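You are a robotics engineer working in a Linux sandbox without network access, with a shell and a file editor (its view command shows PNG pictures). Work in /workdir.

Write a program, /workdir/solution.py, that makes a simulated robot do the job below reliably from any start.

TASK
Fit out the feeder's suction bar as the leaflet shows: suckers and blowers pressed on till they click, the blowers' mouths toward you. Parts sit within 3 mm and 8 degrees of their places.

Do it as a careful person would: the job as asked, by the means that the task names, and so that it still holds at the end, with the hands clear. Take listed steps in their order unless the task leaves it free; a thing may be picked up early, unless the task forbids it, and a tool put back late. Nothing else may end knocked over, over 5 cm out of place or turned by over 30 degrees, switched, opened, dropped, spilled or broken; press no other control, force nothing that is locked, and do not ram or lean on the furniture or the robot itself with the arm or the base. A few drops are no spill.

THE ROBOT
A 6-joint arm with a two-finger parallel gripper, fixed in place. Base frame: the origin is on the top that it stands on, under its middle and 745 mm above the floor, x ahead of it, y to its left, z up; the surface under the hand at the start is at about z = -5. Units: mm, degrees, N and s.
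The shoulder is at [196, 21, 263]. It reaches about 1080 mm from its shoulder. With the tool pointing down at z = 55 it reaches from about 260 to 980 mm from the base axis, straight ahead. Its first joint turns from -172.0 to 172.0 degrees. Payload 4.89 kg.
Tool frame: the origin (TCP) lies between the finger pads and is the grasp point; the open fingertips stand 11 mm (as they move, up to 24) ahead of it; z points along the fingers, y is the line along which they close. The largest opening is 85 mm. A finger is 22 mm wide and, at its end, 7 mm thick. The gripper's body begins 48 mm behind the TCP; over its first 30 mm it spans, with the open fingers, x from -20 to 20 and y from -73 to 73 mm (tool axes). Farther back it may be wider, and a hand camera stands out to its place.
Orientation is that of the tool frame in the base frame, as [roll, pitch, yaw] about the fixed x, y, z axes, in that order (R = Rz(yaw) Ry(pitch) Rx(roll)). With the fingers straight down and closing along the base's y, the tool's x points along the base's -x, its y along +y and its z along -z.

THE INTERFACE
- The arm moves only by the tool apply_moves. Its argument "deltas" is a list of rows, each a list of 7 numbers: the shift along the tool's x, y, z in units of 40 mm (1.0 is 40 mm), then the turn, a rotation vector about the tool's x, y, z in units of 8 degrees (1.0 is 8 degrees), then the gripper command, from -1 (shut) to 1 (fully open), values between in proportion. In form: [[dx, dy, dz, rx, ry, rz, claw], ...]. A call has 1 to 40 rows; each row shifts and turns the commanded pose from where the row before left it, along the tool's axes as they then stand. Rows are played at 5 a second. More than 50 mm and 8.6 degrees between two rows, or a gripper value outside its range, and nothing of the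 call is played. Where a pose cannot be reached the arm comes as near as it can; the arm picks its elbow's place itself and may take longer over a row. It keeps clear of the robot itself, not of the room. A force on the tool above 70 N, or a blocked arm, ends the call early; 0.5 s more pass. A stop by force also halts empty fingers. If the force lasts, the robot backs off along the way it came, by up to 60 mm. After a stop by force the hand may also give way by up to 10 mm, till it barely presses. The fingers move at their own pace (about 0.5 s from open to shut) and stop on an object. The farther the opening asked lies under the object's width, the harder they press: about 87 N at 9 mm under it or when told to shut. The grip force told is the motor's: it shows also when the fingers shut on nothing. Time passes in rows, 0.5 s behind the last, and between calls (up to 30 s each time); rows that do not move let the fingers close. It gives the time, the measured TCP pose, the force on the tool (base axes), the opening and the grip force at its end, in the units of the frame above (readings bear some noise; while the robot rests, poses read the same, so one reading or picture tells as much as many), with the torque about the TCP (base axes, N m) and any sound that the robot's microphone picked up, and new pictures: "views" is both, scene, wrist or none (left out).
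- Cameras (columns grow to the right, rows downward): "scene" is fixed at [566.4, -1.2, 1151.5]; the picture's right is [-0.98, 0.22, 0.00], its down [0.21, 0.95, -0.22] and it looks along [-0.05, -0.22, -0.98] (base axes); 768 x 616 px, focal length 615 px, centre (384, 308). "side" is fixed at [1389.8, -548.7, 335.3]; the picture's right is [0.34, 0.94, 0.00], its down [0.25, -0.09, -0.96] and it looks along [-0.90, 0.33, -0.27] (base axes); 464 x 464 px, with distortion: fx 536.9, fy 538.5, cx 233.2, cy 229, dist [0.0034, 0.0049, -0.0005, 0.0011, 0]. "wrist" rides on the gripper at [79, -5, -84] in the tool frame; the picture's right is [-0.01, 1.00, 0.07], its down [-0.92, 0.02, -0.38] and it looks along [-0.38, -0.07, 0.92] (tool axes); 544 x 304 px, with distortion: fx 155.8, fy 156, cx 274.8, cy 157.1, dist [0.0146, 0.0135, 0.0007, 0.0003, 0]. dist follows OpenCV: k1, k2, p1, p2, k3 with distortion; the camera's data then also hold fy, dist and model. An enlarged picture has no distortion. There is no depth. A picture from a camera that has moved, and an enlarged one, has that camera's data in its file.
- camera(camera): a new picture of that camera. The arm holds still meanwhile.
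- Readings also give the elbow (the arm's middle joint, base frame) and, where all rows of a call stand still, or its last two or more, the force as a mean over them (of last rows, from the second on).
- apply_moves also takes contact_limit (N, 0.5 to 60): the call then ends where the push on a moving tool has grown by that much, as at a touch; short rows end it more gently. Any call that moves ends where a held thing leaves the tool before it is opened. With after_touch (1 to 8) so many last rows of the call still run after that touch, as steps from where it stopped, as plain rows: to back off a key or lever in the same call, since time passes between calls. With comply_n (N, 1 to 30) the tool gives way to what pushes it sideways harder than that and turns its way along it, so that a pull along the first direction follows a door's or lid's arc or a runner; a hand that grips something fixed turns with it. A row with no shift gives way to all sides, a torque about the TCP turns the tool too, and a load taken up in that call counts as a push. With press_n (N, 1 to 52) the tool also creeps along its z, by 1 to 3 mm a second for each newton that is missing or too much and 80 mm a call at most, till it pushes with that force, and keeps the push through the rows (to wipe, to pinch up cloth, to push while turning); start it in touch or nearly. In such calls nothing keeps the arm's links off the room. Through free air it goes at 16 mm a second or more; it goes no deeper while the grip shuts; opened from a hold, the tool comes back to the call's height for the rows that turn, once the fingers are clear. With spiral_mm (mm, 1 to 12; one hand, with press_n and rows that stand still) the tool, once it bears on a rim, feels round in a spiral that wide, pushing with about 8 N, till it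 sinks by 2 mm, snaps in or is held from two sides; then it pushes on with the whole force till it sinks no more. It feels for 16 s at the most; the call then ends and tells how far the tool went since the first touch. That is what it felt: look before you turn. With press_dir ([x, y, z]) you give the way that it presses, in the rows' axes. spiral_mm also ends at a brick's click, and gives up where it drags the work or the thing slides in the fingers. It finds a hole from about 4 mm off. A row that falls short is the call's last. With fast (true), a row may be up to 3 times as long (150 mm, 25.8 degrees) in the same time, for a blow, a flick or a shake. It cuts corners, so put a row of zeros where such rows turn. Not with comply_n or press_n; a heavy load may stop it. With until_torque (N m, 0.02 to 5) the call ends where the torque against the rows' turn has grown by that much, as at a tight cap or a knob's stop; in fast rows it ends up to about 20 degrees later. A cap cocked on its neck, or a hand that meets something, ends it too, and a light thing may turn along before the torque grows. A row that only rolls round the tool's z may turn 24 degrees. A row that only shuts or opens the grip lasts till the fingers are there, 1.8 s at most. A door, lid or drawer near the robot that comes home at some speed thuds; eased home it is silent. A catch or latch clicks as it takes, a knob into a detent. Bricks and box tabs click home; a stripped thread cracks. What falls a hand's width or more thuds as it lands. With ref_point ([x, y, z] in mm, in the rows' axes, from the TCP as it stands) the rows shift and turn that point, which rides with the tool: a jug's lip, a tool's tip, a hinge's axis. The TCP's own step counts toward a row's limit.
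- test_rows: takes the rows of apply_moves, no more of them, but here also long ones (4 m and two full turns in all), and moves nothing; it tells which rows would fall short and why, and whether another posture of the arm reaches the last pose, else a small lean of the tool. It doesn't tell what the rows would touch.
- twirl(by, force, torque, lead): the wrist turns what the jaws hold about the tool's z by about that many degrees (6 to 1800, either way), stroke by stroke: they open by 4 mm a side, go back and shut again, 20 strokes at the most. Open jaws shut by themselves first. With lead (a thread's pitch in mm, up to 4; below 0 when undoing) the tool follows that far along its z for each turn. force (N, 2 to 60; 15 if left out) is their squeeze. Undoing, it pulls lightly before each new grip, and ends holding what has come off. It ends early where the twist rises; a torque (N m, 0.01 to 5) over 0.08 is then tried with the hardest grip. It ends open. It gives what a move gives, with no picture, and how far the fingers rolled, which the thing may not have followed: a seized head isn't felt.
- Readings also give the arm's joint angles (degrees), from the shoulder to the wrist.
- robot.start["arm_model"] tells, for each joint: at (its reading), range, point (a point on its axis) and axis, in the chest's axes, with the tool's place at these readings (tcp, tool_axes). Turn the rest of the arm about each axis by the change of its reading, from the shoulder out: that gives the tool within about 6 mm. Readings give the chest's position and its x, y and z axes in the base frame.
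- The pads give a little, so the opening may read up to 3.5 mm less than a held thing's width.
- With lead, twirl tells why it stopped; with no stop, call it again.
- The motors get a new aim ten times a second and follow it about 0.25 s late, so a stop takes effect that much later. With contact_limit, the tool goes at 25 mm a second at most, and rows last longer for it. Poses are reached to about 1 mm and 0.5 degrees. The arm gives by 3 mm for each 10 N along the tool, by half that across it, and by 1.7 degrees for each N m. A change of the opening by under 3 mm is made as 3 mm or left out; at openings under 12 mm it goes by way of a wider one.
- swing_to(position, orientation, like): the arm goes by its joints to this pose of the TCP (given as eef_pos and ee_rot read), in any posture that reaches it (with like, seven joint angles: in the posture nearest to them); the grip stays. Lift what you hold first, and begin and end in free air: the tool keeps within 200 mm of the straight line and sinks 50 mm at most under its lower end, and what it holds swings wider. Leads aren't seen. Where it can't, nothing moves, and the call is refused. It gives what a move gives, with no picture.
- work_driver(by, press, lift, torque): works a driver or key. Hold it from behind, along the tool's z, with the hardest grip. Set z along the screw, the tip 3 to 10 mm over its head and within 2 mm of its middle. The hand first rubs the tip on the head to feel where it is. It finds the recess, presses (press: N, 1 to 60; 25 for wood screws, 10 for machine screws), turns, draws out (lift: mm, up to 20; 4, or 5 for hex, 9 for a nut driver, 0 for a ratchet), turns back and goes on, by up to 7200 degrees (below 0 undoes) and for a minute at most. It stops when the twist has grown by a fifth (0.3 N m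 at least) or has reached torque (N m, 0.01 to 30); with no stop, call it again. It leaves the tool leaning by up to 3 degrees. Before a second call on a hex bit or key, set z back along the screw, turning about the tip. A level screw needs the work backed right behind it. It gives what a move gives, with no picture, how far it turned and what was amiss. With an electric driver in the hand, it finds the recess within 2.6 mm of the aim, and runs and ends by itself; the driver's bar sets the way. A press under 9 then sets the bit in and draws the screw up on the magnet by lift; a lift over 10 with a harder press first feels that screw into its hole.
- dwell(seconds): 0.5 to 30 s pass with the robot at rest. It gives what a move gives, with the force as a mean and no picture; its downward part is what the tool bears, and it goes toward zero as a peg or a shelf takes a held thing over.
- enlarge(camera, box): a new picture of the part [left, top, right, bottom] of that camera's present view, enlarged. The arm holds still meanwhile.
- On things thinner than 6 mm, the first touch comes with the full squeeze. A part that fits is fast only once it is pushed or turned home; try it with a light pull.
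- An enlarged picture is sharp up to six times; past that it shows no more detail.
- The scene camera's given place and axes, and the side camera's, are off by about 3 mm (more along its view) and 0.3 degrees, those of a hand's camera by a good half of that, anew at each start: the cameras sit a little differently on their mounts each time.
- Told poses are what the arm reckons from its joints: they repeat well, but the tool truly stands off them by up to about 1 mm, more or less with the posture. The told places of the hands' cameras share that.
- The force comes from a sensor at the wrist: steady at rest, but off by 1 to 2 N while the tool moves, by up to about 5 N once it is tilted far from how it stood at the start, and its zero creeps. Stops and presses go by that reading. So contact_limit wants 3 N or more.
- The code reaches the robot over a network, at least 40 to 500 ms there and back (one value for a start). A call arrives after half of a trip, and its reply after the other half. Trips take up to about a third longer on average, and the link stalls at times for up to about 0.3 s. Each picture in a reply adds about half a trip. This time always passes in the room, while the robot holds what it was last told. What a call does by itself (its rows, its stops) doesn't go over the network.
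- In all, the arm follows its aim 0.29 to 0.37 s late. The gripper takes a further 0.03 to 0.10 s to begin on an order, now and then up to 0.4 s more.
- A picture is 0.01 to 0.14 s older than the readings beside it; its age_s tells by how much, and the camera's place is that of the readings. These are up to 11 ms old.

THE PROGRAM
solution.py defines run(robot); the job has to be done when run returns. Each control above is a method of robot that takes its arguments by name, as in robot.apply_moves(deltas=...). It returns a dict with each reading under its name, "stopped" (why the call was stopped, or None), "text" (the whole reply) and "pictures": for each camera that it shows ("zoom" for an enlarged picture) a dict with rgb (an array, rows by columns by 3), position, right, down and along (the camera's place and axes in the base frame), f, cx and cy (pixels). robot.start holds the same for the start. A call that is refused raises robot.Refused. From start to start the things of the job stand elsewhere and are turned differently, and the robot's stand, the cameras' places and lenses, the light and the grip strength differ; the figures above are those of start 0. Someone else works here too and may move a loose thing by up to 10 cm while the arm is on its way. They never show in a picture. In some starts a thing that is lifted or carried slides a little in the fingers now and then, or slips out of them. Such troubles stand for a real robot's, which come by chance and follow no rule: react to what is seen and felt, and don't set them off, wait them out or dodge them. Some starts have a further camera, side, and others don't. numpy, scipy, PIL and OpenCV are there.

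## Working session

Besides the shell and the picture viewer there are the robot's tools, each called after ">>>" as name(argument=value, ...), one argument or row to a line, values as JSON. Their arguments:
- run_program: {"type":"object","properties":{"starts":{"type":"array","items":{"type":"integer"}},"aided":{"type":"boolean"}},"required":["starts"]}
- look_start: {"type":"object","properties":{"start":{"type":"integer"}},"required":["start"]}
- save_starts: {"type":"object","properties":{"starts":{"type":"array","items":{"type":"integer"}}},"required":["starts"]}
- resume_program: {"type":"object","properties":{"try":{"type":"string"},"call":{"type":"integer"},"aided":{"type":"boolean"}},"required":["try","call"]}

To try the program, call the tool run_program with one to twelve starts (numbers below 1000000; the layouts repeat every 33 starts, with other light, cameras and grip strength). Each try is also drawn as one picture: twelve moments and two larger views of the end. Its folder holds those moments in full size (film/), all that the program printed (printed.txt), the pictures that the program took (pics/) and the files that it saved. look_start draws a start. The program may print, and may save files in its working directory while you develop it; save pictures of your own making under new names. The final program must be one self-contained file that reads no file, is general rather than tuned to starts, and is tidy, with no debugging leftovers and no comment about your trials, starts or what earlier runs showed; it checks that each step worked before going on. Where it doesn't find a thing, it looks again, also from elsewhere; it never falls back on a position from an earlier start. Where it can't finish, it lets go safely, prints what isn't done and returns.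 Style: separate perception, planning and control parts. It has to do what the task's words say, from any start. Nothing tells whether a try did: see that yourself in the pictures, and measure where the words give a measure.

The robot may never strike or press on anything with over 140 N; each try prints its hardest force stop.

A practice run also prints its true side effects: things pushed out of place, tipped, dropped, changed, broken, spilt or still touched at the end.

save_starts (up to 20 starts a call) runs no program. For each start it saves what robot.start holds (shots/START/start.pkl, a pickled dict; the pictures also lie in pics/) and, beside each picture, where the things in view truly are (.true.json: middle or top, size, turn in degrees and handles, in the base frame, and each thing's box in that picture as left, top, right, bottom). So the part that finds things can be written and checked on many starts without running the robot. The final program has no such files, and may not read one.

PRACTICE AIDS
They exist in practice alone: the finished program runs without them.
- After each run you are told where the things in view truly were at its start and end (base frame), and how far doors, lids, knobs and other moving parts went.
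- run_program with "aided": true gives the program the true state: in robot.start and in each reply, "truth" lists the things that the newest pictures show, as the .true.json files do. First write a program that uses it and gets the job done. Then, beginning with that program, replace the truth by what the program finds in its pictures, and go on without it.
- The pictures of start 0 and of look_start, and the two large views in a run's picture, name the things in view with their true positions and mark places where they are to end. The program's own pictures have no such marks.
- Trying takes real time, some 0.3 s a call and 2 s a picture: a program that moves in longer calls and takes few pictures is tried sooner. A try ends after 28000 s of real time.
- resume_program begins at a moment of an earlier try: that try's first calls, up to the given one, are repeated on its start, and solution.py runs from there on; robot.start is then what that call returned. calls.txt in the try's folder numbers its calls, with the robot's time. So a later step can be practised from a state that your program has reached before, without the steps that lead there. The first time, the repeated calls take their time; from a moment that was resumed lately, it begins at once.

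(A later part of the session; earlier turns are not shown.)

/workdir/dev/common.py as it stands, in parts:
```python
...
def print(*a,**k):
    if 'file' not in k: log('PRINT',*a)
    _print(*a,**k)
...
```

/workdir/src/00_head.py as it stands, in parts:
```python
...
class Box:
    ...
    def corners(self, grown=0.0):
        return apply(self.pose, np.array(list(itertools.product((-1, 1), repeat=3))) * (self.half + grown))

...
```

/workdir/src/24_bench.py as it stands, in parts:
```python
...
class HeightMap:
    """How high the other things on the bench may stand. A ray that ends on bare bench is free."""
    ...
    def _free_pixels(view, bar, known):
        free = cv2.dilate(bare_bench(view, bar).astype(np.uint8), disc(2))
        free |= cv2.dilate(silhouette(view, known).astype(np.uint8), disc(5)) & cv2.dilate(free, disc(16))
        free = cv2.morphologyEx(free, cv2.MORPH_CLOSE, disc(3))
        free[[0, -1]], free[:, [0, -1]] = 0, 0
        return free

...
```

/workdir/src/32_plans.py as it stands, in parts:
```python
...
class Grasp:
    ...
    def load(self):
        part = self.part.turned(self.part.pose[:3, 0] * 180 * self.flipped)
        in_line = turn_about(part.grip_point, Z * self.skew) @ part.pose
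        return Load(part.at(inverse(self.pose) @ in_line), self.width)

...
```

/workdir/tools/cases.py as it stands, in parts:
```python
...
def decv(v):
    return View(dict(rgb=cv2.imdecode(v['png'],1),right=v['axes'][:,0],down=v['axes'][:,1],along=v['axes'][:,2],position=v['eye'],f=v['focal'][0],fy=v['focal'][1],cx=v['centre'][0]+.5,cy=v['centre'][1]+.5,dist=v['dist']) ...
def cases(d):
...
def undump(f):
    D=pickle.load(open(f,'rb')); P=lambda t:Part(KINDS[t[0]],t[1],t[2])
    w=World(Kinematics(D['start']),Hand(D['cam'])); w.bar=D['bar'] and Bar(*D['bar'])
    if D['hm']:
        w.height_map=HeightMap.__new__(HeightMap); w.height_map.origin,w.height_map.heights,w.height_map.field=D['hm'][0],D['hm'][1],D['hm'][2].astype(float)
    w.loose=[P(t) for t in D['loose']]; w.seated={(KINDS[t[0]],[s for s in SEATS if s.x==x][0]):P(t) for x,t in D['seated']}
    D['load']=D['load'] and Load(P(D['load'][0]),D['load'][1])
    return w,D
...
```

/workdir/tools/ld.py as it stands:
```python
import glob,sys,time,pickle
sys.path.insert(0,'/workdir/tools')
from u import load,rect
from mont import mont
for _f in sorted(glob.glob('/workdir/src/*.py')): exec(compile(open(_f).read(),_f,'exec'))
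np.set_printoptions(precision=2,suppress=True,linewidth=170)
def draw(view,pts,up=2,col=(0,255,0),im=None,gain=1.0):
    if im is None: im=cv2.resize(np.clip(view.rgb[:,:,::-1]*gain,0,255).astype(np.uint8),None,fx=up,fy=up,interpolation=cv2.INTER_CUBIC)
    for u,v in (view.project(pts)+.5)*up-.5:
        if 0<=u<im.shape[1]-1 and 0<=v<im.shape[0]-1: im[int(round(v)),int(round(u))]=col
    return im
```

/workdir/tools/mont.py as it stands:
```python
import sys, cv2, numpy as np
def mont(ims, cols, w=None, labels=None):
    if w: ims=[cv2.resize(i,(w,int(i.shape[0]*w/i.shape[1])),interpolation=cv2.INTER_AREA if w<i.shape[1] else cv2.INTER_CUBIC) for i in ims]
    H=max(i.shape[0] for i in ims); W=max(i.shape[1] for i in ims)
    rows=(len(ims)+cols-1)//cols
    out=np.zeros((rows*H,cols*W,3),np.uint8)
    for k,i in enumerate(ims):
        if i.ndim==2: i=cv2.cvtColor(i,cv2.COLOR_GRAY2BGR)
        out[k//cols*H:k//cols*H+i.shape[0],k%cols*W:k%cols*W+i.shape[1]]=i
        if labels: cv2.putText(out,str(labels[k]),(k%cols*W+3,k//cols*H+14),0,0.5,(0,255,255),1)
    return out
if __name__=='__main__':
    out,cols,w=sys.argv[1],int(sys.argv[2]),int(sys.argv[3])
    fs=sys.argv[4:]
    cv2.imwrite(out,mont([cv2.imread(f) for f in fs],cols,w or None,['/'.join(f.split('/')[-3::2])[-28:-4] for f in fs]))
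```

```bash
cd /workdir; for d in runs/055_*; do echo $d $(tail -1 $d/log.txt); done; wc -l src/*; cat src/24_bench.py
```

```text
runs/055_start100 694 PRINT the suction bar is fitted out
runs/055_start101 748 PRINT the suction bar is fitted out
runs/055_start102 796 PRINT the suction bar is fitted out
runs/055_start43 804 PRINT the suction bar is fitted out
runs/055_start78 980 PRINT the suction bar is fitted out
runs/055_start79 792 PRINT the suction bar is fitted out
runs/055_start80 732 PRINT the suction bar is fitted out
runs/055_start81 1096 PRINT the suction bar is fitted out
runs/055_start82 741 PRINT the suction bar is fitted out
runs/055_start83 883 PRINT the suction bar is fitted out
runs/055_start84 883 PRINT the suction bar is fitted out
runs/055_start85 749 PRINT the suction bar is fitted out
   162 src/00_head.py
   254 src/12_bar.py
   115 src/14_arm.py
   236 src/20_view.py
    69 src/22_findbar.py
   101 src/24_bench.py
   188 src/26_parts.py
   221 src/30_world.py
   306 src/32_plans.py
   195 src/40_arm.py
   200 src/42_scout.py
   325 src/44_job.py
  2372 total
def disc(radius):
    return cv2.getStructuringElement(cv2.MORPH_ELLIPSE, (2 * int(radius) + 1,) * 2)


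def silhouette(view, point_sets):
    """Mask of the pixels that the hulls of some point sets cover."""
    mask = np.zeros(view.rgb.shape[:2], np.uint8)
    for points in point_sets:
        cv2.fillConvexPoly(mask, cv2.convexHull(np.round(view.project(points)).astype(np.int32)), 1)
    return mask > 0


def pixels_round_bar(view, bar):
    """Rows and columns of pixels most of which show the bench."""
    nearby = apply(bar.pose, lattice((X, 380, 20), (Y, 160, 20)) - Z * BAR_HEIGHT)
    return tuple(np.round(view.project(nearby[view.shows(nearby)])).astype(int).T[::-1])


def bench_tint(views, bar):
    return np.median(np.vstack([copy(view).tint[pixels_round_bar(view, bar)] for view in views]), 0)


def bare_bench(view, bar):
    """Mask of the bench: the even stretch of one colour that lies round the bar."""
    seeds = pixels_round_bar(view, bar)
    if len(seeds[0]) < 40:
        return np.zeros(view.rgb.shape[:2], bool)
    brightness = np.log(cv2.GaussianBlur(view.rgb.astype(np.float32), (0, 0), 1.5) + 5).mean(2)
    alike = ((np.linalg.norm(view.tint - np.median(view.tint[seeds], 0), axis=2) < 0.11)
             & (np.abs(brightness - np.median(brightness[seeds])) < 0.7))
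    even = cv2.blur(view.slope ** 2, (3, 3)) < max(2.2 * np.median(view.slope[seeds]), 0.012) ** 2
    labels, count = ndimage.label(cv2.morphologyEx((alike & even).astype(np.uint8), cv2.MORPH_OPEN, disc(2)))
    wanted = np.bincount(labels[seeds], minlength=count + 1) > 0.06 * len(seeds[0])
    return cv2.morphologyEx((wanted[labels] & (labels > 0)).astype(np.uint8), cv2.MORPH_CLOSE, disc(3)) > 0


def face_leaflet(views, bar):
    """The bar turned so that +y is the side on which the leaflet covers the bench."""
    def cover(trial, view, bare):
        spots = apply(trial.pose, lattice((X, 180, 20), (Y, 60, 20)) + (0, 290, -BAR_HEIGHT))
        return np.sum((0.7 - sample(np.float32(bare), view.project(spots))) * view.shows(spots, STAND))

    masks = [bare_bench(view, bar) for view in views]
    return max(bar, Bar(bar.pose @ turn(Z * 180), bar.scale),
               key=lambda trial: sum(cover(trial, view, bare) for view, bare in zip(views, masks)))


class HeightMap:
    """How high the other things on the bench may stand. A ray that ends on bare bench is free."""
    CELL, REACH, TALLEST = 10.0, 950.0, 330.0

    def __init__(self, views, bar, parts, root):
        run = np.arange(-self.REACH, self.REACH + 1, self.CELL)
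        cells = np.dstack([*np.meshgrid(run, run, indexing="ij"), np.zeros((len(run), len(run)))])
        cells += (*bar.centre[:2], bar.bench_level + self.CELL / 2)
        self.origin = cells[0, 0]
        known = [box.corners() for box in bar.boxes] + [part.points for part in parts]
        self.heights = self._carve(cells, views, [self._free_pixels(copy(view), bar, known) for view in views])
        by_shoulder = np.linalg.norm((cells - root)[..., :2], axis=2) < 250
        self.heights[by_shoulder] = np.minimum(self.heights[by_shoulder], root[2] - 90)
        self.heights[STAND_PLATE.distance(cells * (1, 1, 0) + Z * STAND_PLATE.pose[2, 3]) < 25] = 0
        solid = np.arange(0, self.TALLEST + 120, self.CELL) < self.heights[..., None]
        outside, inside = (np.float32(ndimage.distance_transform_edt(space)) for space in (~solid, solid))
        self.field = np.where(solid, 0.5 - inside, outside - 0.5) * self.CELL

    @staticmethod
    def _free_pixels(view, bar, known):
        free = cv2.dilate(bare_bench(view, bar).astype(np.uint8), disc(2))
        free |= cv2.dilate(silhouette(view, known).astype(np.uint8), disc(5)) & cv2.dilate(free, disc(16))
        free = cv2.morphologyEx(free, cv2.MORPH_CLOSE, disc(3))
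        free[[0, -1]], free[:, [0, -1]] = 0, 0
        return free

    def _carve(self, cells, views, masks):
        levels = np.arange(0, self.TALLEST, self.CELL)

        def votes(images):
            return np.array([sum(sample(image, view.project(cells + Z * level)) for view, image in zip(views, images))
                             for level in levels])

        free = votes(masks) > 0
        heights = np.where(free.any(0), free.argmax(0) * self.CELL, self.TALLEST)
        # What hides bare bench from several places is an overhang, provided that something bears it.
        bare, hiding = np.uint8(heights == 0), []
        for view, mask in zip(views, masks):
            ground = view.on_level(np.dstack(np.meshgrid(*map(np.arange, view.size))), self.origin[2])
            hidden = sample(bare, (ground - self.origin)[..., 1::-1] / self.CELL) & (mask == 0)
            hidden[hidden > 0] = view.shows(ground[hidden > 0])
            hiding.append(cv2.morphologyEx(hidden, cv2.MORPH_OPEN, disc(3)))
        eyes = np.array([view.eye for view in views])
        shares = [1 / np.sum(np.linalg.norm(eyes - eye, axis=1) < 60) for eye in eyes]
        seen = (votes([np.float32(image * share) for image, share in zip(hiding, shares)]) > 2.1) & ~free
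        seen = ndimage.binary_opening(seen, np.ones((2, 2, 2)))
        borne = seen & (levels[:, None, None] < ndimage.maximum_filter(heights, 7) + 60)
        seen = ndimage.binary_propagation(borne, np.ones((3, 3, 3)), seen)
        return np.maximum(heights, (seen * (levels + self.CELL)[:, None, None]).max(0))

    def distance(self, points):
        return ndimage.map_coordinates(self.field, ((points - self.origin) / self.CELL).T, order=1, mode="nearest")
```

View /workdir/runs/055_start85/film.png

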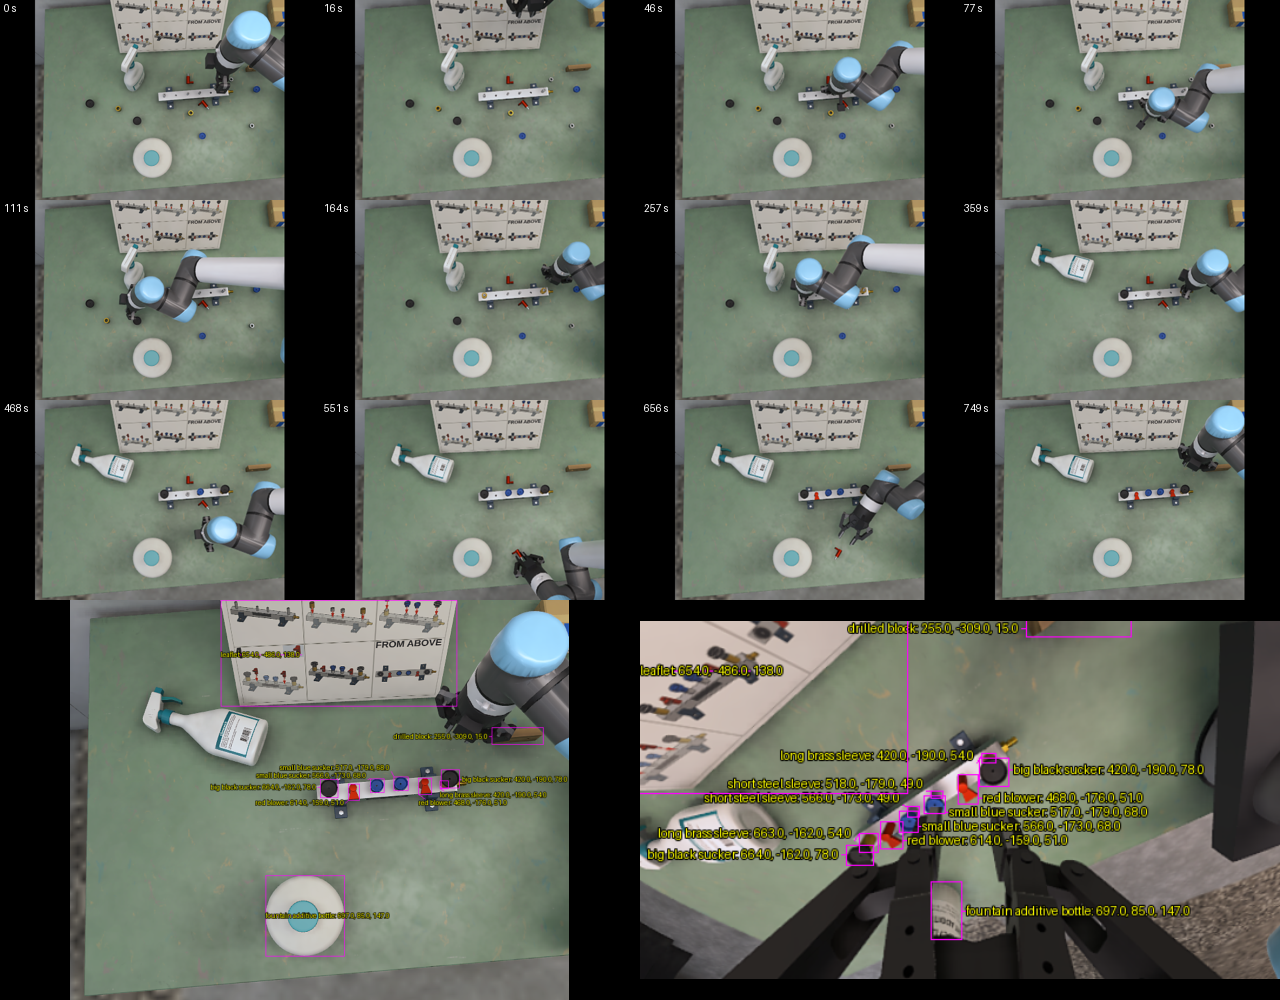

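```bash
cd /workdir; for d in runs/055_*; do echo $d $(grep "END clicks" $d/log.txt) $(grep -o "jab [0-9]*" $d/log.txt | tr '\n' ' '); done; cat src/30_world.py src/14_arm.py
```

```text
runs/055_start100 694 END clicks 6 rss (242, (-1, -1), (-1, -1)) jab 13 jab 16 jab 28 jab 13 jab 19 jab 25
runs/055_start101 748 END clicks 6 rss (255, (-1, -1), (-1, -1)) jab 31 jab 43 jab 52 jab 25 jab 19 jab 16
runs/055_start102 796 END clicks 6 rss (244, (-1, -1), (-1, -1)) jab 13 jab 10 jab 16 jab 43 jab 37
runs/055_start43 804 END clicks 6 rss (243, (-1, -1), (-1, -1)) jab 19 jab 34 jab 43 jab 19 jab 52 jab 43
runs/055_start78 980 END clicks 6 rss (240, (-1, -1), (-1, -1)) jab 49 jab 43 jab 43 jab 52 jab 43 jab 49
runs/055_start79 792 END clicks 6 rss (251, (-1, -1), (-1, -1)) jab 34 jab 46 jab 40 jab 25 jab 28
runs/055_start80 732 END clicks 6 rss (240, (-1, -1), (-1, -1)) jab 19 jab 19 jab 25 jab 16 jab 34 jab 28
runs/055_start81 1096 END clicks 6 rss (249, (-1, -1), (-1, -1)) jab 52 jab 49 jab 49 jab 52 jab 25 jab 22
runs/055_start82 741 END clicks 6 rss (242, (-1, -1), (-1, -1)) jab 34 jab 40 jab 37 jab 40 jab 37 jab 43
runs/055_start83 883 END clicks 6 rss (241, (-1, -1), (-1, -1)) jab 31 jab 28 jab 34 jab 28 jab 16 jab 16
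runs/055_start84 883 END clicks 6 rss (239, (-1, -1), (-1, -1)) jab 31 jab 31 jab 43 jab 40 jab 22 jab 25
runs/055_start85 749 END clicks 6 rss (245, (-1, -1), (-1, -1)) jab 37 jab 34 jab 40 jab 34 jab 16 jab 16
# ======================================================================================
# Planning
# ======================================================================================


class World:
    """What is known of the bench, and how much room it leaves the arm."""
    BENCH, BAR, PARTS, THINGS, ROBOT, WALL = range(6)
    AMPLE = np.array([14.0, 14.0, 14.0, 35.0, 20.0, 14.0])

    def __init__(self, kinematics, hand):
        self.kinematics, self.hand = kinematics, hand
        self.bar = None
        self.height_map = None
        self.loose = []      # parts on the bench
        self.seated = {}     # parts on the bar, by (kind, seat)

    def parts(self, but=None):
        return [part for part in (*self.loose, *self.seated.values()) if part is not but]

    def near(self, part, reach):
        """The other parts and the pieces of the bar that are within some reach of a part."""
        return [thing for thing in self.parts(part) + self.bar.boxes if thing.distance(part.middle) < reach]

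    def free_seats(self, kind):
        return [seat for seat in kind.seats if (kind, seat) not in self.seated]

    def stock(self, kind):
        return [part for part in self.loose if part.kind is kind]

    def missing(self, kind):
        return len(self.free_seats(kind)) > len(self.stock(kind))

    def is_vacant(self, point):
        return all(part.distance(point) > 2 for part in self.parts())

    def gaps(self, pose, opening, held=None, ignore=None):
        """The room to spare toward the bench, the bar, the parts, other things, the robot and the wall.

        Below zero, the pose is too tight. A held part is given in tool axes.
        """
        joints = self.kinematics.joints(pose)
        if joints is None:
            return np.full_like(self.AMPLE, -100.0)
        balls = self.hand.balls(opening)
        hand = np.c_[apply(pose, balls[:, :3]), balls[:, 3] + 0.8 + 0.04 * (FINGER_REACH - balls[:, 2])]
        if held is not None:
            hand = np.vstack([hand, np.c_[apply(pose, held.points), np.full(len(held.points), -1.0)]])
        links = self.kinematics.links(joints)
        upper, fore, elbow, *wrist = (link.balls() for link in links[1:])
        outer = np.vstack([hand, *wrist])
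        gaps = self.AMPLE.copy()
        gaps[self.ROBOT] = min(gap(STAND + (links[0],), outer) - 8, gap(links[1:3], hand) - 8,
                               gap(links[1:2], wrist[-1]) - 8, gap(STAND[2:3], np.vstack([upper[6:], fore])) - 8)
        if self.bar is None:
            gaps[self.WALL] = joints[1] + 5     # until the wall's place is known, the upper arm stays upright
        else:
            low = outer[outer[:, 2] - outer[:, 3] < self.bar.centre[2] + 75]
            gaps[self.BENCH] = np.min(outer[:, 2] - outer[:, 3]) - self.bar.bench_level
            arm = np.vstack([outer, elbow])
            gaps[self.WALL] = ROOM_BEHIND_BAR - np.max(apply(inverse(self.bar.pose), arm[:, :3])[:, 1] + arm[:, 3])
            if len(low):
                middle = low[:, :3].mean(0)
                span = np.max(np.linalg.norm(low[:, :3] - middle, axis=1) + low[:, 3]) + 14
                gaps[self.BAR] = gap([box for box in self.bar.boxes if box.distance(middle) < span], low)
                gaps[self.PARTS] = gap([part for part in self.parts(ignore)
                                        if np.linalg.norm(part.middle - middle) < span + 35], low)
        if self.height_map is not None:
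            beyond_shoulder = np.linalg.norm(upper[:, :2] - self.kinematics.root[:2], axis=1) > 240
            arm = np.vstack([outer, fore, upper[beyond_shoulder]])
            # The map overstates low things most, so low down some overlap with it is borne.
            arm[:, 3] -= np.interp(arm[:, 2] - self.bar.bench_level, (20, 150), (22, 8))
            gaps[self.THINGS] = gap([self.height_map], arm)
        return np.minimum(gaps, self.AMPLE)

    def tightness(self, poses, opening, held=None, ignore=None):
        """A cost for how little room there is at some poses; infinite if one of them is too tight."""
        least = self.AMPLE
        for pose in poses:
            least = np.minimum(least, self.gaps(pose, opening, held, ignore))
            if least.min() < 0:
                return np.inf
        return (1 - least / self.AMPLE) ** 3 @ (0, 15, 20, 90, 50, 20)

    def open_spots(self):
        """Some spots on the bench that are handy and have room around them, each with a cost."""
        spots = apply(self.bar.pose, lattice((X, 420, 35), (Y, 420, 35))) * (1, 1, 0) + Z * self.bar.bench_level
        things = self.bar.boxes + self.parts() + [self.height_map, STAND_PLATE]
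        room = np.min([thing.distance(spots + Z * 5) for thing in things], 0)
        costs = (np.maximum(100 - room, 0) + 0.03 * np.linalg.norm(spots - self.bar.centre, axis=1)
                 + 0.3 * np.linalg.norm([self.kinematics.within_reach(spot, 380, 720) - spot for spot in spots], axis=1))
        chosen = []
        for k in np.argsort(costs):
            if len(chosen) < 12 and room[k] > 45 and all(np.linalg.norm(spots[k] - spot) > 75 for _, spot in chosen):
                chosen.append((costs[k], spots[k]))
        return chosen


def gap(things, balls):
    """The least distance between some things and some balls."""
    return min((np.min(thing.distance(balls[:, :3]) - balls[:, 3]) for thing in things), default=np.inf)


def backed_off(pose, distances):
    return [pose @ shift(-Z * distance) for distance in distances]


def raised(pose, heights):
    return [shift(Z * height) @ pose for height in heights]


def effort(world, start, goal):
    """A cost for the way from a pose, if one is given, to a goal; infinite if that is out of reach."""
    there, here = (None if pose is None else world.kinematics.joints(pose) for pose in (goal, start))
    if there is None or here is None:
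        return np.inf if there is None else 0.0
    return 0.02 * np.linalg.norm(goal[:3, 3] - start[:3, 3]) + 0.04 * abs(there[-1] - here[-1])


def cheapest(candidates, further_cost, enough=40):
    """The cheapest of some (cost, choice), or (inf, None). A further cost, which takes time to work
    out, is added to the most promising ones until enough of them have proved feasible."""
    best = (np.inf, None)
    for cost, choice in sorted(candidates, key=lambda candidate: candidate[0]):
        if cost >= best[0] or enough == 0:
            break
        cost += further_cost(choice)
        enough -= cost < np.inf
        if cost < best[0]:
            best = (cost, choice)
    return best


LOOKOUT_LEVEL = 400.0


def viewpoint(world, position, yaw, opening):
    """A free pose near a position, with the fingers down and the camera's side about toward yaw."""
    candidates = [(abs(twist) + 0.3 * abs(aside) + 0.3 * (nearest - 330) + 0.3 * up,
                   hand_pose(world.kinematics.within_reach(position + np.cross(Z, unit(position)) * aside,
                                                           nearest, 760) + Z * up, yaw + twist))
                  for twist in (0, 20, -20) for aside in (0, 80, -80, 160, -160)
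                  for nearest in (330, 400, 470) for up in (0, 40)]
    return cheapest(candidates, lambda pose: world.tightness([pose], opening))[1]


def lookouts(world, frame, opening):
    """High poses round the origin of a frame, from which the wrist camera looks over the bench."""
    poses = [viewpoint(world, apply(frame, (x, y, 0)) * (1, 1, 0) + Z * LOOKOUT_LEVEL,
                       azimuth(frame[:3, 0]) + yaw, opening)
             for x, y, yaw in ((260, 0, 180), (0, 170, 90), (-260, 0, 0), (0, -170, -90))]
    return [pose for pose in poses if pose is not None]


def close_viewpoints(world, spot, opening, start):
    """Up to two poses from which the wrist camera has a slanting, open view of a spot, from different sides."""
    things = [thing for thing in world.parts() + world.bar.boxes if 8 < thing.distance(spot) < 120]
    around = spot + lattice((X, 10, 10), (Y, 10, 10))

    def further_cost(pose):
        eye = apply(pose, world.hand.eye)
        hidden = np.mean(np.any([thing.hides(eye, around) for thing in things], 0))
        return 150 * hidden + world.tightness(raised(pose, (0, 60, 140)), opening)

    candidates = [(abs(lean + 20) + 0.2 * distance, yaw, hand_pose(spot, yaw, lean) @ shift((20, 0, -distance)))
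                  for yaw in range(0, 360, 30) for lean in (-20, 0, 20) for distance in (115, 160)]
    for _ in range(2):
        pose = cheapest([(cost + effort(world, start, pose), pose) for cost, _, pose in candidates], further_cost)[1]
        if pose is not None:
            yield pose
            candidates = [c for c in candidates if abs(wrap(c[1] - azimuth(pose[:3, 1]) - 90)) > 70]


def joint_path(kinematics, stations, step):
    """Poses along straight runs in joint space, no farther apart than one row of a move may go."""
    poses = []
    for a, b in zip(stations, stations[1:]):
        fine = [kinematics.pose(joints) for joints in np.linspace(a, b, 13)]
        rows = [max(np.linalg.norm(q[:3, 3] - p[:3, 3]) / step, np.linalg.norm(rotation_between(p, q)) / 7.5,
                    np.abs(b - a).max() / 120) for p, q in zip(fine, fine[1:])]
        progress = np.r_[0, np.cumsum(rows)]
        shares = np.interp(np.linspace(0, progress[-1], int(np.ceil(progress[-1])) + 1), progress, np.linspace(0, 1, 13))
        poses += [kinematics.pose(a + (b - a) * share) for share in shares[1:]]
    return poses


def route(world, start, start_joints, goal, opening, held):
    """The lowest way from one pose to another with as much room as there is at its ends, or else
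    the roomiest one. None if all are too tight."""
    kinematics = world.kinematics

    def over(pose, level, drawn_in):
        position = np.array([*pose[:2, 3], max(pose[2, 3], level)])
        if drawn_in:
            return hand_pose(kinematics.within_reach(position, 440, 740), azimuth(pose[:3, 1]) + 90)
        return shift(position - pose[:3, 3]) @ pose

    def shortfall(gaps):
        return np.max(np.maximum(wanted - gaps, 0) + 4 * np.maximum(np.minimum(wanted, 6) - gaps - 2, 0))

    at_start = world.gaps(start, opening, held) if kinematics.joints(start) is not None else world.AMPLE
    wanted = np.minimum(at_start, world.gaps(goal, opening, held))
    needed = np.minimum(wanted, 2) - (2, 2, 2, 15, 8, 8)
    best = (np.inf, None)
    for level, out, back in itertools.product((0, 110, 150, 200, 280, LOOKOUT_LEVEL), (False, True), (False, True)):
        stations = [kinematics.joints(pose) for pose in (over(start, level, out), over(goal, level, back), goal)]
        if any(joints is None for joints in stations) or ((out or back) and level < 150):
            continue
        stations = [start_joints] + stations[int(np.abs(stations[0] - start_joints).max() < 1):]
        least = wanted
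        for pose in joint_path(kinematics, stations, 16):
            least = np.minimum(least, world.gaps(pose, opening, held))
            if np.any(least < needed) or shortfall(least) > best[0] - 2:
                break
        else:
            best = (shortfall(least), joint_path(kinematics, stations, 40 if held is None else 30))
            if best[0] < 3:
                break
    return best[1]


FULL_OPENING, FINGER_HALF_WIDTH, FINGER_REACH = 85.0, 11.0, 24.0
STAND_PLATE = Box(np.eye(4), (-122, -222, 55), (154, 130, 102))
STAND = (STAND_PLATE, Box(np.eye(4), (-122, -122, -20), (122, 122, 55)),
         Capsule((-80, -170, 100), (-80, -170, 1200), 40), Capsule((60, 0, 150), (60, 0, 280), 75))


@lru_cache
def finger_boxes(opening):
    """The pads, their backings and the linkage behind them, in tool axes."""
    inner = opening / 2
    tip = np.interp(opening, (30, 50, 70, FULL_OPENING), (FINGER_REACH, 21.7, 17, 11))
    spans = [(FINGER_HALF_WIDTH, inner, inner + 7, tip, tip - 38), (8, inner, inner + 13, tip - 3, tip - 38),
             (19.5, inner, inner + 15, tip - 37, tip - 78), (14, inner, inner + 31, tip - 42, tip - 60),
             (14, inner, inner + 42, tip - 60, tip - 78), (20, 0, 61 + 0.3 * inner, tip - 76, -100)]
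    return [Box(np.eye(4), (-x, side * y0, z0), (x, side * y1, z1))
            for x, y0, y1, z0, z1 in spans for side in (1, -1)]


class Hand:
    """The gripper's shape, with the camera on one side and a housing on the other."""

    def __init__(self, camera_pose):
        self.camera_pose = camera_pose
        self.eye = camera_pose[:3, 3]
        camera = self.eye - 16 * camera_pose[:3, 2]
        housing = Box(np.eye(4), (-57, -18, -73), (-20, 18, -120)).surface(12)
        self._rigid = np.vstack([np.c_[housing, np.zeros(len(housing))], [[*camera, 24]],
                                 Capsule(camera, (35, 0, -125), 12).balls(),
                                 Capsule((0, 0, -120), (0, 0, -200), 43).balls()])
        self._balls = {}

    def balls(self, opening):
        """Rows of centre and radius that cover the hand, in tool axes."""
        opening = round(opening)
        if opening not in self._balls:
            skin = np.vstack([box.surface(5 if k < 4 else 11) for k, box in enumerate(finger_boxes(opening))])
            self._balls[opening] = np.vstack([np.c_[skin, np.zeros(len(skin))], self._rigid])
        return self._balls[opening]

    @staticmethod
    def blockers(pose, opening):
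        return [Box(pose @ box.pose, -box.half - 1, box.half + 1) for box in finger_boxes(round(opening))]


class Kinematics:
    """The six-joint arm, elbow up, with its lengths taken from the robot's own arm model."""
    MOVING = [0, 1, 3, 4, 5, 6]

    def __init__(self, start):
        model = start["arm_model"]
        point, across = np.array(model["point"], float), np.array(model["axis"][1])
        self.root = point[0] + start["chest position"]
        self.upper, self.fore = (np.linalg.norm(np.cross(point[k + 1] - point[k], across)) for k in (2, 3))
        self.shoulder_side, self.fore_side, self.wrist_side = ((point[k] - point[0]) @ across for k in (1, 4, 5))
        to_tool, tool_axis = model["tcp"] - point[5], np.array(model["axis"][6])
        self.hand = to_tool @ tool_axis
        self.wrist = np.linalg.norm(np.cross(to_tool, tool_axis))
        self.limits = np.array(model["range"], float)[self.MOVING] + [4, -4]
        self.limits[2] = 14, 153     # keep away from the stretched and the folded elbow
        self.limits[4] = 22, 158     # and from the stretched wrist

    def _chain(self, joints):
        """The arm plane's normal, elbow and forearm's end in that plane, and the tool's pose."""
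        swing, shoulder, elbow, nod, sway, roll = joints
        plane = shift(self.root) @ turn(Z * swing)
        at_elbow = plane @ turn(Y * shoulder) @ shift(Z * self.upper)
        at_wrist = at_elbow @ turn(Y * elbow) @ shift(Z * self.fore)
        tool = (at_wrist @ turn(Y * -nod) @ shift((self.wrist, self.wrist_side, 0)) @ turn(X * (90 - sway))
                @ turn(Y * 180) @ turn(Z * roll) @ shift(Z * self.hand))
        return plane[:3, 1], at_elbow[:3, 3], at_wrist[:3, 3], tool

    def pose(self, joints):
        return self._chain(joints)[3]

    def links(self, joints):
        """Shoulder, upper arm, forearm, elbow and the three wrist housings."""
        side, elbow, wrist, tool = self._chain(joints)
        corner, head = wrist + side * self.wrist_side, apply(tool, -Z * self.hand)
        return [Capsule(self.root, self.root + side * (self.shoulder_side + 20), 66),
                Capsule(self.root + side * self.shoulder_side, elbow + side * self.shoulder_side, 58),
                Capsule(elbow + side * self.fore_side, wrist + side * self.fore_side, 48),
                Capsule(elbow, elbow + side * (self.shoulder_side + 12), 66),
                Capsule(wrist - side * 25, corner, 46),
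                Capsule(corner + unit(corner - head) * 30, head, 46),
                Capsule(head - tool[:3, 2] * 30, head + tool[:3, 2] * 40, 46)]

    def joints(self, pose):
        """The joint angles that reach a pose, or None."""
        x_axis, z_axis = pose[:3, 0], pose[:3, 2]
        head = pose[:3, 3] - z_axis * self.hand - self.root
        radius = np.hypot(*head[:2])
        if radius < self.wrist_side + 40:
            return None
        swing = np.arctan2(head[1], head[0]) - np.arcsin(self.wrist_side / radius)
        out, side = np.array([np.cos(swing), np.sin(swing), 0]), np.array([-np.sin(swing), np.cos(swing), 0])
        pitch = np.arctan2(-z_axis @ out, -z_axis[2])
        link = out * np.cos(pitch) - Z * np.sin(pitch)
        wrist = head - link * self.wrist
        u, v = wrist @ out, wrist[2]
        bend = (u * u + v * v - self.upper ** 2 - self.fore ** 2) / (2 * self.upper * self.fore)
        if abs(bend) > 1:
            return None
        elbow = np.arccos(bend)
        shoulder = np.arctan2(u, v) - np.arctan2(self.fore * np.sin(elbow), self.upper + self.fore * bend)
        joints = np.degrees([swing, shoulder, elbow, shoulder + elbow - pitch,
                             np.arccos(np.clip(z_axis @ side, -1, 1)),
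                             np.arctan2(pose[:3, 1] @ link, -x_axis @ link)])
        return joints if np.all((joints > self.limits[:, 0]) & (joints < self.limits[:, 1])) else None

    def within_reach(self, position, nearest, farthest):
        """The position moved straight toward or away from the first joint into a range of distances."""
        out = (position - self.root) * (1, 1, 0)
        return position - out + unit(out) * np.clip(np.linalg.norm(out), nearest, farthest)
```

```bash
cd /workdir; cat tools/cases.py; cat dev/common.py | head -150; sed -n 1,10p runs/055_start85/calls.txt; ls runs/055_start85/pics | head -80; ls shots | head -50
```

```text
def log(*a): pass
def note_fit(*a): pass
KINDS={k.name:k for k in LEAFLET_ORDER}
def decv(v):
    return View(dict(rgb=cv2.imdecode(v['png'],1),right=v['axes'][:,0],down=v['axes'][:,1],along=v['axes'][:,2],position=v['eye'],f=v['focal'][0],fy=v['focal'][1],cx=v['centre'][0]+.5,cy=v['centre'][1]+.5,dist=v['dist']),blockers=[Box(p,-h,h) for p,h in v['boxes']]+[Capsule(*c) for c in v.get('caps',[])],bench_tint=v.get('bench_tint'))
def cases(d):
    def dec(x):
        if isinstance(x,list): return [dec(y) for y in x]
        if isinstance(x,tuple):
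            return {'part':lambda:Part(KINDS[x[1]],x[2],x[3]),'bar':lambda:Bar(x[1],x[2]),'kind':lambda:KINDS[x[1]],'seat':lambda:[s for s in SEATS if s.x==x[1]][0]}[x[0]]()
        return x
    out=[]
    with open(d+'/cases.pkl','rb') as f:
        while True:
            try: name,n,v,a,T=pickle.load(f)
            except EOFError: break
            view=decv(v)
            out.append((name,n,view,[dec(x) for x in a],T))
    return out
def crop(view,part,r=22,size=400,contour=True):
    c=view.project(part.middle); h=r*view.pixels_per_mm(part.middle); up=size/2/h
    M=np.array([[up,0,size/2-c[0]*up],[0,up,size/2-c[1]*up]])
    im=cv2.warpAffine(view.rgb[:,:,::-1].copy(),M,(size,size),flags=cv2.INTER_CUBIC)
    if contour:
        for p in view.project(apply(part.frame,shown_contour(part,view,[])[:,:3])):
            u,v=np.round(M@np.r_[p,1]).astype(int)
            if 0<=u<size-1 and 0<=v<size-1: im[v,u]=(255,0,255); im[v,u+1]=(255,0,255)
    return im
def undump(f):
    D=pickle.load(open(f,'rb')); P=lambda t:Part(KINDS[t[0]],t[1],t[2])
    w=World(Kinematics(D['start']),Hand(D['cam'])); w.bar=D['bar'] and Bar(*D['bar'])
    if D['hm']:
        w.height_map=HeightMap.__new__(HeightMap); w.height_map.origin,w.height_map.heights,w.height_map.field=D['hm'][0],D['hm'][1],D['hm'][2].astype(float)
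    w.loose=[P(t) for t in D['loose']]; w.seated={(KINDS[t[0]],[s for s in SEATS if s.x==x][0]):P(t) for x,t in D['seated']}
    D['load']=D['load'] and Load(P(D['load'][0]),D['load'][1])
    return w,D
def seat_upto(w,kind):
    for k in LEAFLET_ORDER:
        if k is kind: break
        w.loose=[p for p in w.loose if p.kind is not k]
        for s in k.seats: w.seated[k,s]=Part(k,w.bar.home(k,s),w.bar.scale)
def draw_world(w,f,spots=()):
    h=w.height_map; im=cv2.applyColorMap(np.uint8(h.heights/330*255),cv2.COLORMAP_VIRIDIS); im=cv2.resize(im,None,fx=4,fy=4,interpolation=0)
    P=lambda p:tuple(int(v) for v in ((p-h.origin)[1::-1]/10*4+2))
    for b in w.bar.boxes: cv2.polylines(im,[cv2.convexHull(np.array([P(c) for c in b.corners()]))],True,(255,255,255))
    cv2.polylines(im,[cv2.convexHull(np.array([P(c) for c in STAND_PLATE.corners()]))],True,(0,0,0))
    for p in w.loose: cv2.circle(im,P(p.middle),4,(0,0,255),-1)
    for c,s in spots: cv2.putText(im,'%d'%c,P(s),0,0.3,(0,255,255))
    cv2.imwrite(f,im)
import pickle, time, os
np.set_printoptions(precision=1,suppress=True,linewidth=190)
NOW=[0.0]; TRUTH=[]; _LOG=[]; _N=[0]; _CASES=[]
def log(*a):
    with open('log.txt','a') as f: print('%5.0f'%NOW[0],*a,file=f)
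_print=print
def print(*a,**k):
    if 'file' not in k: log('PRINT',*a)
    _print(*a,**k)
def desc(pose,bar):
    return 'yaw %.0f lean %.0f'%(wrap(azimuth(pose[:3,1])+90-azimuth(bar.pose[:3,0])),np.degrees(np.arcsin(pose[2,0])))
def err(part):
    if not part: return ''
    c=apply(part.frame,(8,0,10)) if part.kind.has_mouth else part.middle
    ts=[t for t in TRUTH if t['name']==part.kind.name]
    if not ts: return ''
    t=min(ts,key=lambda t:np.linalg.norm(c-t['centre']))
    return 'ERR %s tilt %.0f/%s'%(c-t['centre'],part.tilt,t['tilt'])+(' yaw %.0f/%s'%(azimuth(part.pose[:3,0]),t['yaw']) if part.kind.has_mouth else '')
def note_fit(view,part,support,others):
    _N[0]+=1
    im=np.ascontiguousarray(view.rgb[:,:,::-1]).copy()
    if part:
        for u,v in np.round(view.project(apply(part.frame,shown_contour(part,view,others)[:,:3]))).astype(int): im[v,u]=(0,255,0)
    cv2.putText(im,'%d %.2f'%(_N[0],support),(5,20),0,0.7,(0,255,255),2)
    cv2.imwrite('fit%03d.jpg'%_N[0],im)
    log('      fit%03d'%_N[0],part and part.kind.colour,'sup %.2f'%support,part and (bool(has_colour(view,part,others)),round(part.tilt)))
def encv(view):
    v={k:getattr(view,k) for k in('size','axes','eye','focal','centre','dist','bench_tint')}; v['png']=cv2.imencode('.png',view.rgb)[1]
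    v['boxes']=[(b.pose,b.half) for b in view.blockers if isinstance(b,Box)]; v['caps']=[(b.start,b.end,b.radius) for b in view.blockers if isinstance(b,Capsule)]
    return v
def _record(f):
    def g(view,*a):
        def enc(x):
            if isinstance(x,Part): return ('part',x.kind.name,x.pose,x.scale)
            if isinstance(x,Bar): return ('bar',x.pose,x.scale)
            if isinstance(x,Kind): return ('kind',x.name)
            if isinstance(x,Seat): return ('seat',x.x)
            if isinstance(x,list): return [enc(y) for y in x]
            return x
        v=encv(view)
        with open('cases.pkl','ab') as h: pickle.dump((f.__name__,_N[0]+1,v,[enc(x) for x in a],list(TRUTH)),h)
        return f(view,*a)
    return g
find_resting,find_held,find_seated,bar_offset=map(_record,(find_resting,find_held,find_seated,bar_offset))
def patch(robot):
    p=robot.start.setdefault('pictures',{})
    if 'wrist' not in p or 'scene' not in p:
        for c in('scene','wrist'):
            r=robot.camera(camera=c); p[c]=r['pictures'][c]
        if 'eef_pos' not in robot.start:
            r=robot.dwell(seconds=0.5)
            robot.start.update({k:v for k,v in r.items() if k!='pictures'})
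_D=[0]
def dump(arm,**more):
    w=arm.world; _D[0]+=1
    if _D[0]>3: return
    P=lambda p:(p.kind.name,p.pose,p.scale)
    hm=w.height_map and (w.height_map.origin,w.height_map.heights,w.height_map.field.astype(np.float16))
    pickle.dump(dict(start={k:arm.robot.start[k] for k in('arm_model','chest position')},cam=w.hand.camera_pose,bar=w.bar and (w.bar.pose,w.bar.scale),hm=hm,loose=[P(p) for p in w.loose],seated=[(s.x,P(p)) for (k,s),p in w.seated.items()],pose=arm.pose,joints=arm.joints,load=arm.load and (P(arm.load.part),arm.load.width),**more),open('dump%d.pkl'%_D[0],'wb'))
def rss():
    import resource
    return resource.getrusage(resource.RUSAGE_SELF).ru_maxrss//1024, resource.getrlimit(resource.RLIMIT_AS), resource.getrlimit(resource.RLIMIT_CPU)
1 1.3 s apply_moves
2 1.4 s camera
3 1.6 s camera
4 1.7 s camera
5 2.1 s enlarge
6 2.4 s camera
7 2.5 s camera
8 8.1 s apply_moves
9 8.2 s camera
10 8.3 s camera
000_scene.json
000_scene.png
000_side.json
000_side.png
000_wrist.json
000_wrist.png
002_scene.json
002_scene.png
003_scene.json
003_scene.png
004_wrist.json
004_wrist.png
005_zoom.json
005_zoom.png
006_scene.json
006_scene.png
007_wrist.json
007_wrist.png
010_scene.json
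010_scene.png
011_wrist.json
011_wrist.png
014_scene.json
014_scene.png
015_wrist.json
015_wrist.png
017_scene.json
017_scene.png
018_wrist.json
018_wrist.png
020_scene.json
020_scene.png
021_wrist.json
021_wrist.png
024_zoom.json
024_zoom.png
026_zoom.json
026_zoom.png
029_zoom.json
029_zoom.png
031_zoom.json
031_zoom.png
037_scene.json
037_scene.png
038_zoom.json
038_zoom.png
039_zoom.json
039_zoom.png
040_zoom.json
040_zoom.png
041_zoom.json
041_zoom.png
042_zoom.json
042_zoom.png
043_zoom.json
043_zoom.png
044_zoom.json
044_zoom.png
045_zoom.json
045_zoom.png
047_zoom.json
047_zoom.png
048_zoom.json
048_zoom.png
049_wrist.json
049_wrist.png
050_zoom.json
050_zoom.png
051_zoom.json
051_zoom.png
052_zoom.json
052_zoom.png
055_scene.json
055_scene.png
056_zoom.json
056_zoom.png
059_zoom.json
059_zoom.png
073_zoom.json
073_zoom.png
0
1
10
11
12
13
14
15
16
17
18
19
2
3
4
5
6
7
8
9
```

```bash
cd /workdir; export OMP_NUM_THREADS=1; cat > /tmp/a.py <<'E'
exec(open('/workdir/tools/ld.py').read())
exec(open('/workdir/tools/cases.py').read())
np.set_printoptions(precision=0,suppress=True,linewidth=250)
w,D=undump('runs/055_start85/dump1.pkl')
h=w.height_map
i0,j0=np.round((np.array([790,-241])-h.origin[:2])/10).astype(int)
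print('y:',(h.origin[1]+10*np.arange(j0-12,j0+13)).astype(int))
for i in range(i0-9,i0+12): print(int(h.origin[0]+10*i),(h.heights[i,j0-12:j0+13]/10).astype(int))
views=[decv(v) for v in D['views']]
ims=[]
for v in views:
    print(v.size,v.eye)
    im=v.rgb[:,:,::-1].copy()
    known=[box.corners() for box in w.bar.boxes]+[p.points for p in w.loose]
    m=HeightMap._free_pixels(copy(v),w.bar,known)
    c,_=cv2.findContours(m,cv2.RETR_LIST,cv2.CHAIN_APPROX_NONE); cv2.drawContours(im,c,-1,(255,0,255),1)
    cv2.imwrite('/tmp/v%d.png'%len(ims),im); ims.append(im)
import json,glob
for f in glob.glob('shots/19/pics/*scene.true.json'):
    for t in (lambda d:d if isinstance(d,list) else d.get('things',d))(json.load(open(f))):
        if 'bottle' in str(t): print(t)
E
python3 /tmp/a.py; python3 tools/mont.py /tmp/m.png 3 540 /tmp/v?.png; awk '$2>296 && $2<335' runs/055_start85/calls.txt; sed -n 120,135p runs/055_start85/log.txt
```

```text
y: [-365 -355 -345 -335 -325 -315 -305 -295 -285 -275 -265 -255 -245 -235 -225 -215 -205 -195 -185 -175 -165 -155 -145 -135 -125]
701 [0 0 0 0 0 0 0 0 0 0 0 0 0 0 0 0 0 0 0 0 0 0 0 0 0]
711 [0 0 0 0 0 0 0 0 0 0 0 0 0 0 0 0 0 0 0 0 0 0 0 0 0]
721 [0 0 0 0 0 0 0 0 0 0 0 0 0 0 0 0 0 0 0 0 0 0 0 0 0]
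731 [0 0 0 0 0 0 0 0 0 0 0 0 0 0 0 0 0 0 0 0 0 0 0 0 0]
741 [0 0 0 0 0 0 0 0 0 0 0 0 0 0 0 0 0 0 0 0 0 0 0 0 0]
751 [0 0 0 0 0 0 0 0 0 0 0 0 0 0 0 0 0 0 0 0 0 0 0 0 0]
761 [0 0 0 0 0 0 0 0 5 4 8 8 8 0 0 0 0 0 0 0 0 0 0 0 0]
771 [0 0 0 0 0 0 0 6 4 2 1 6 6 6 0 0 0 0 0 0 0 0 0 0 0]
781 [0 0 0 0 0 0 0 4 3 1 0 0 3 4 4 5 5 0 0 0 0 0 0 0 0]
791 [0 0 0 0 0 0 0 2 2 1 0 0 1 1 2 2 3 0 0 0 0 0 0 0 0]
801 [0 0 0 0 0 0 0 0 0 0 0 0 0 0 0 0 0 1 0 0 0 0 0 0 0]
811 [0 0 0 0 0 0 0 0 0 0 0 0 0 0 0 0 0 0 0 0 0 0 0 0 0]
821 [0 0 0 0 0 0 0 0 0 0 0 0 0 0 0 0 0 0 0 0 0 0 0 0 0]
831 [0 0 0 0 0 0 0 0 0 0 0 0 0 0 0 0 0 0 0 0 0 0 0 0 0]
841 [2 0 0 0 0 0 0 0 0 0 0 0 0 0 0 0 0 0 0 0 0 0 0 0 0]
851 [0 0 0 0 0 0 0 0 0 0 0 0 0 0 0 0 0 0 0 0 0 0 0 0 0]
861 [2 0 0 0 0 0 0 0 0 0 0 0 0 0 0 0 0 0 0 0 0 0 0 0 0]
871 [1 0 0 0 0 0 0 0 0 0 0 0 0 0 0 0 0 0 0 0 0 0 0 0 0]
881 [0 0 0 0 0 0 0 0 0 0 0 0 0 0 0 0 0 0 0 0 0 0 0 0 0]
891 [0 0 0 0 0 0 0 0 0 0 0 0 0 0 0 0 0 0 0 0 0 0 0 0 0]
901 [0 0 0 0 0 0 0 0 0 0 0 0 0 0 0 0 0 0 0 0 0 0 0 0 0]
[768 616] [ 676.   61. 1053.]
[768 616] [ 676.   61. 1053.]
[768 616] [ 676.   61. 1053.]
[768 616] [ 676.   61. 1053.]
[768 616] [ 676.   61. 1053.]
[544 304] [ 425. -184.  485.]
[544 304] [ 376. -213.  485.]
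[544 304] [ 567. -416.  485.]
[544 304] [ 715. -158.  486.]
[544 304] [500.  72. 485.]
200 296.8 s apply_moves
201 298.3 s apply_moves
202 299.2 s apply_moves
203 301.0 s apply_moves
204 301.0 s enlarge
205 304.4 s apply_moves
206 304.5 s enlarge
207 306.0 s apply_moves
208 308.9 s apply_moves
209 309.9 s apply_moves
210 310.8 s apply_moves
211 311.7 s apply_moves
212 312.6 s apply_moves
213 313.6 s apply_moves
214 314.5 s apply_moves
215 316.2 s apply_moves
216 317.6 s apply_moves
217 322.8 s apply_moves
218 322.8 s enlarge
219 325.4 s apply_moves
220 326.3 s apply_moves
221 327.3 s apply_moves
222 328.2 s apply_moves
223 329.1 s apply_moves
224 330.1 s apply_moves
225 331.0 s apply_moves
226 333.4 s apply_moves
227 334.9 s apply_moves
  318 deliver 125 yaw -30 lean -10 descent 33.8
  323       held kept [0.4 0.1 0.3] ang 0.0 sup 0.27 squash 0.82
  323       held slid [0.5 0.1 0.8] ang 0.3 sup 0.43 squash 0.82
  323       fit037 black sup 0.43 (True, 0)
  323    load ERR [-0.2  0.8 -0.2] tilt 0/0
  323    aim: bar [ 0.2 -0.3  0. ] hand [-0.6 -0.1 -0.7] [-0.   0.3 -0. ]
  333    depth 7.6 side [ 0.1 -0.2] F [-0.4 -0.1  1.6] grip 35.1 41
  337       fit038 black sup 0.68 (True, 0)
  337    seated: height 1.7 angle -0.0 ERR [-0.4  0.6 -0.1] tilt 0/0
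  337 press yaw -30 lean 0
  373    !! ['heard: snap'] 
  373    jab 34
  373    pressed: borne False felt height 0.9 side [-0.   0.4]
  376       fit039 black sup 0.82 (True, 0)
  376    seated: height 0.6 angle 0.0 ERR [-0.4  0.6 -0.2] tilt 0/0
  376 fetch blue [ 263.9 -213.     6.5] tilt 0 yaw -45 lean 10 w 27
```

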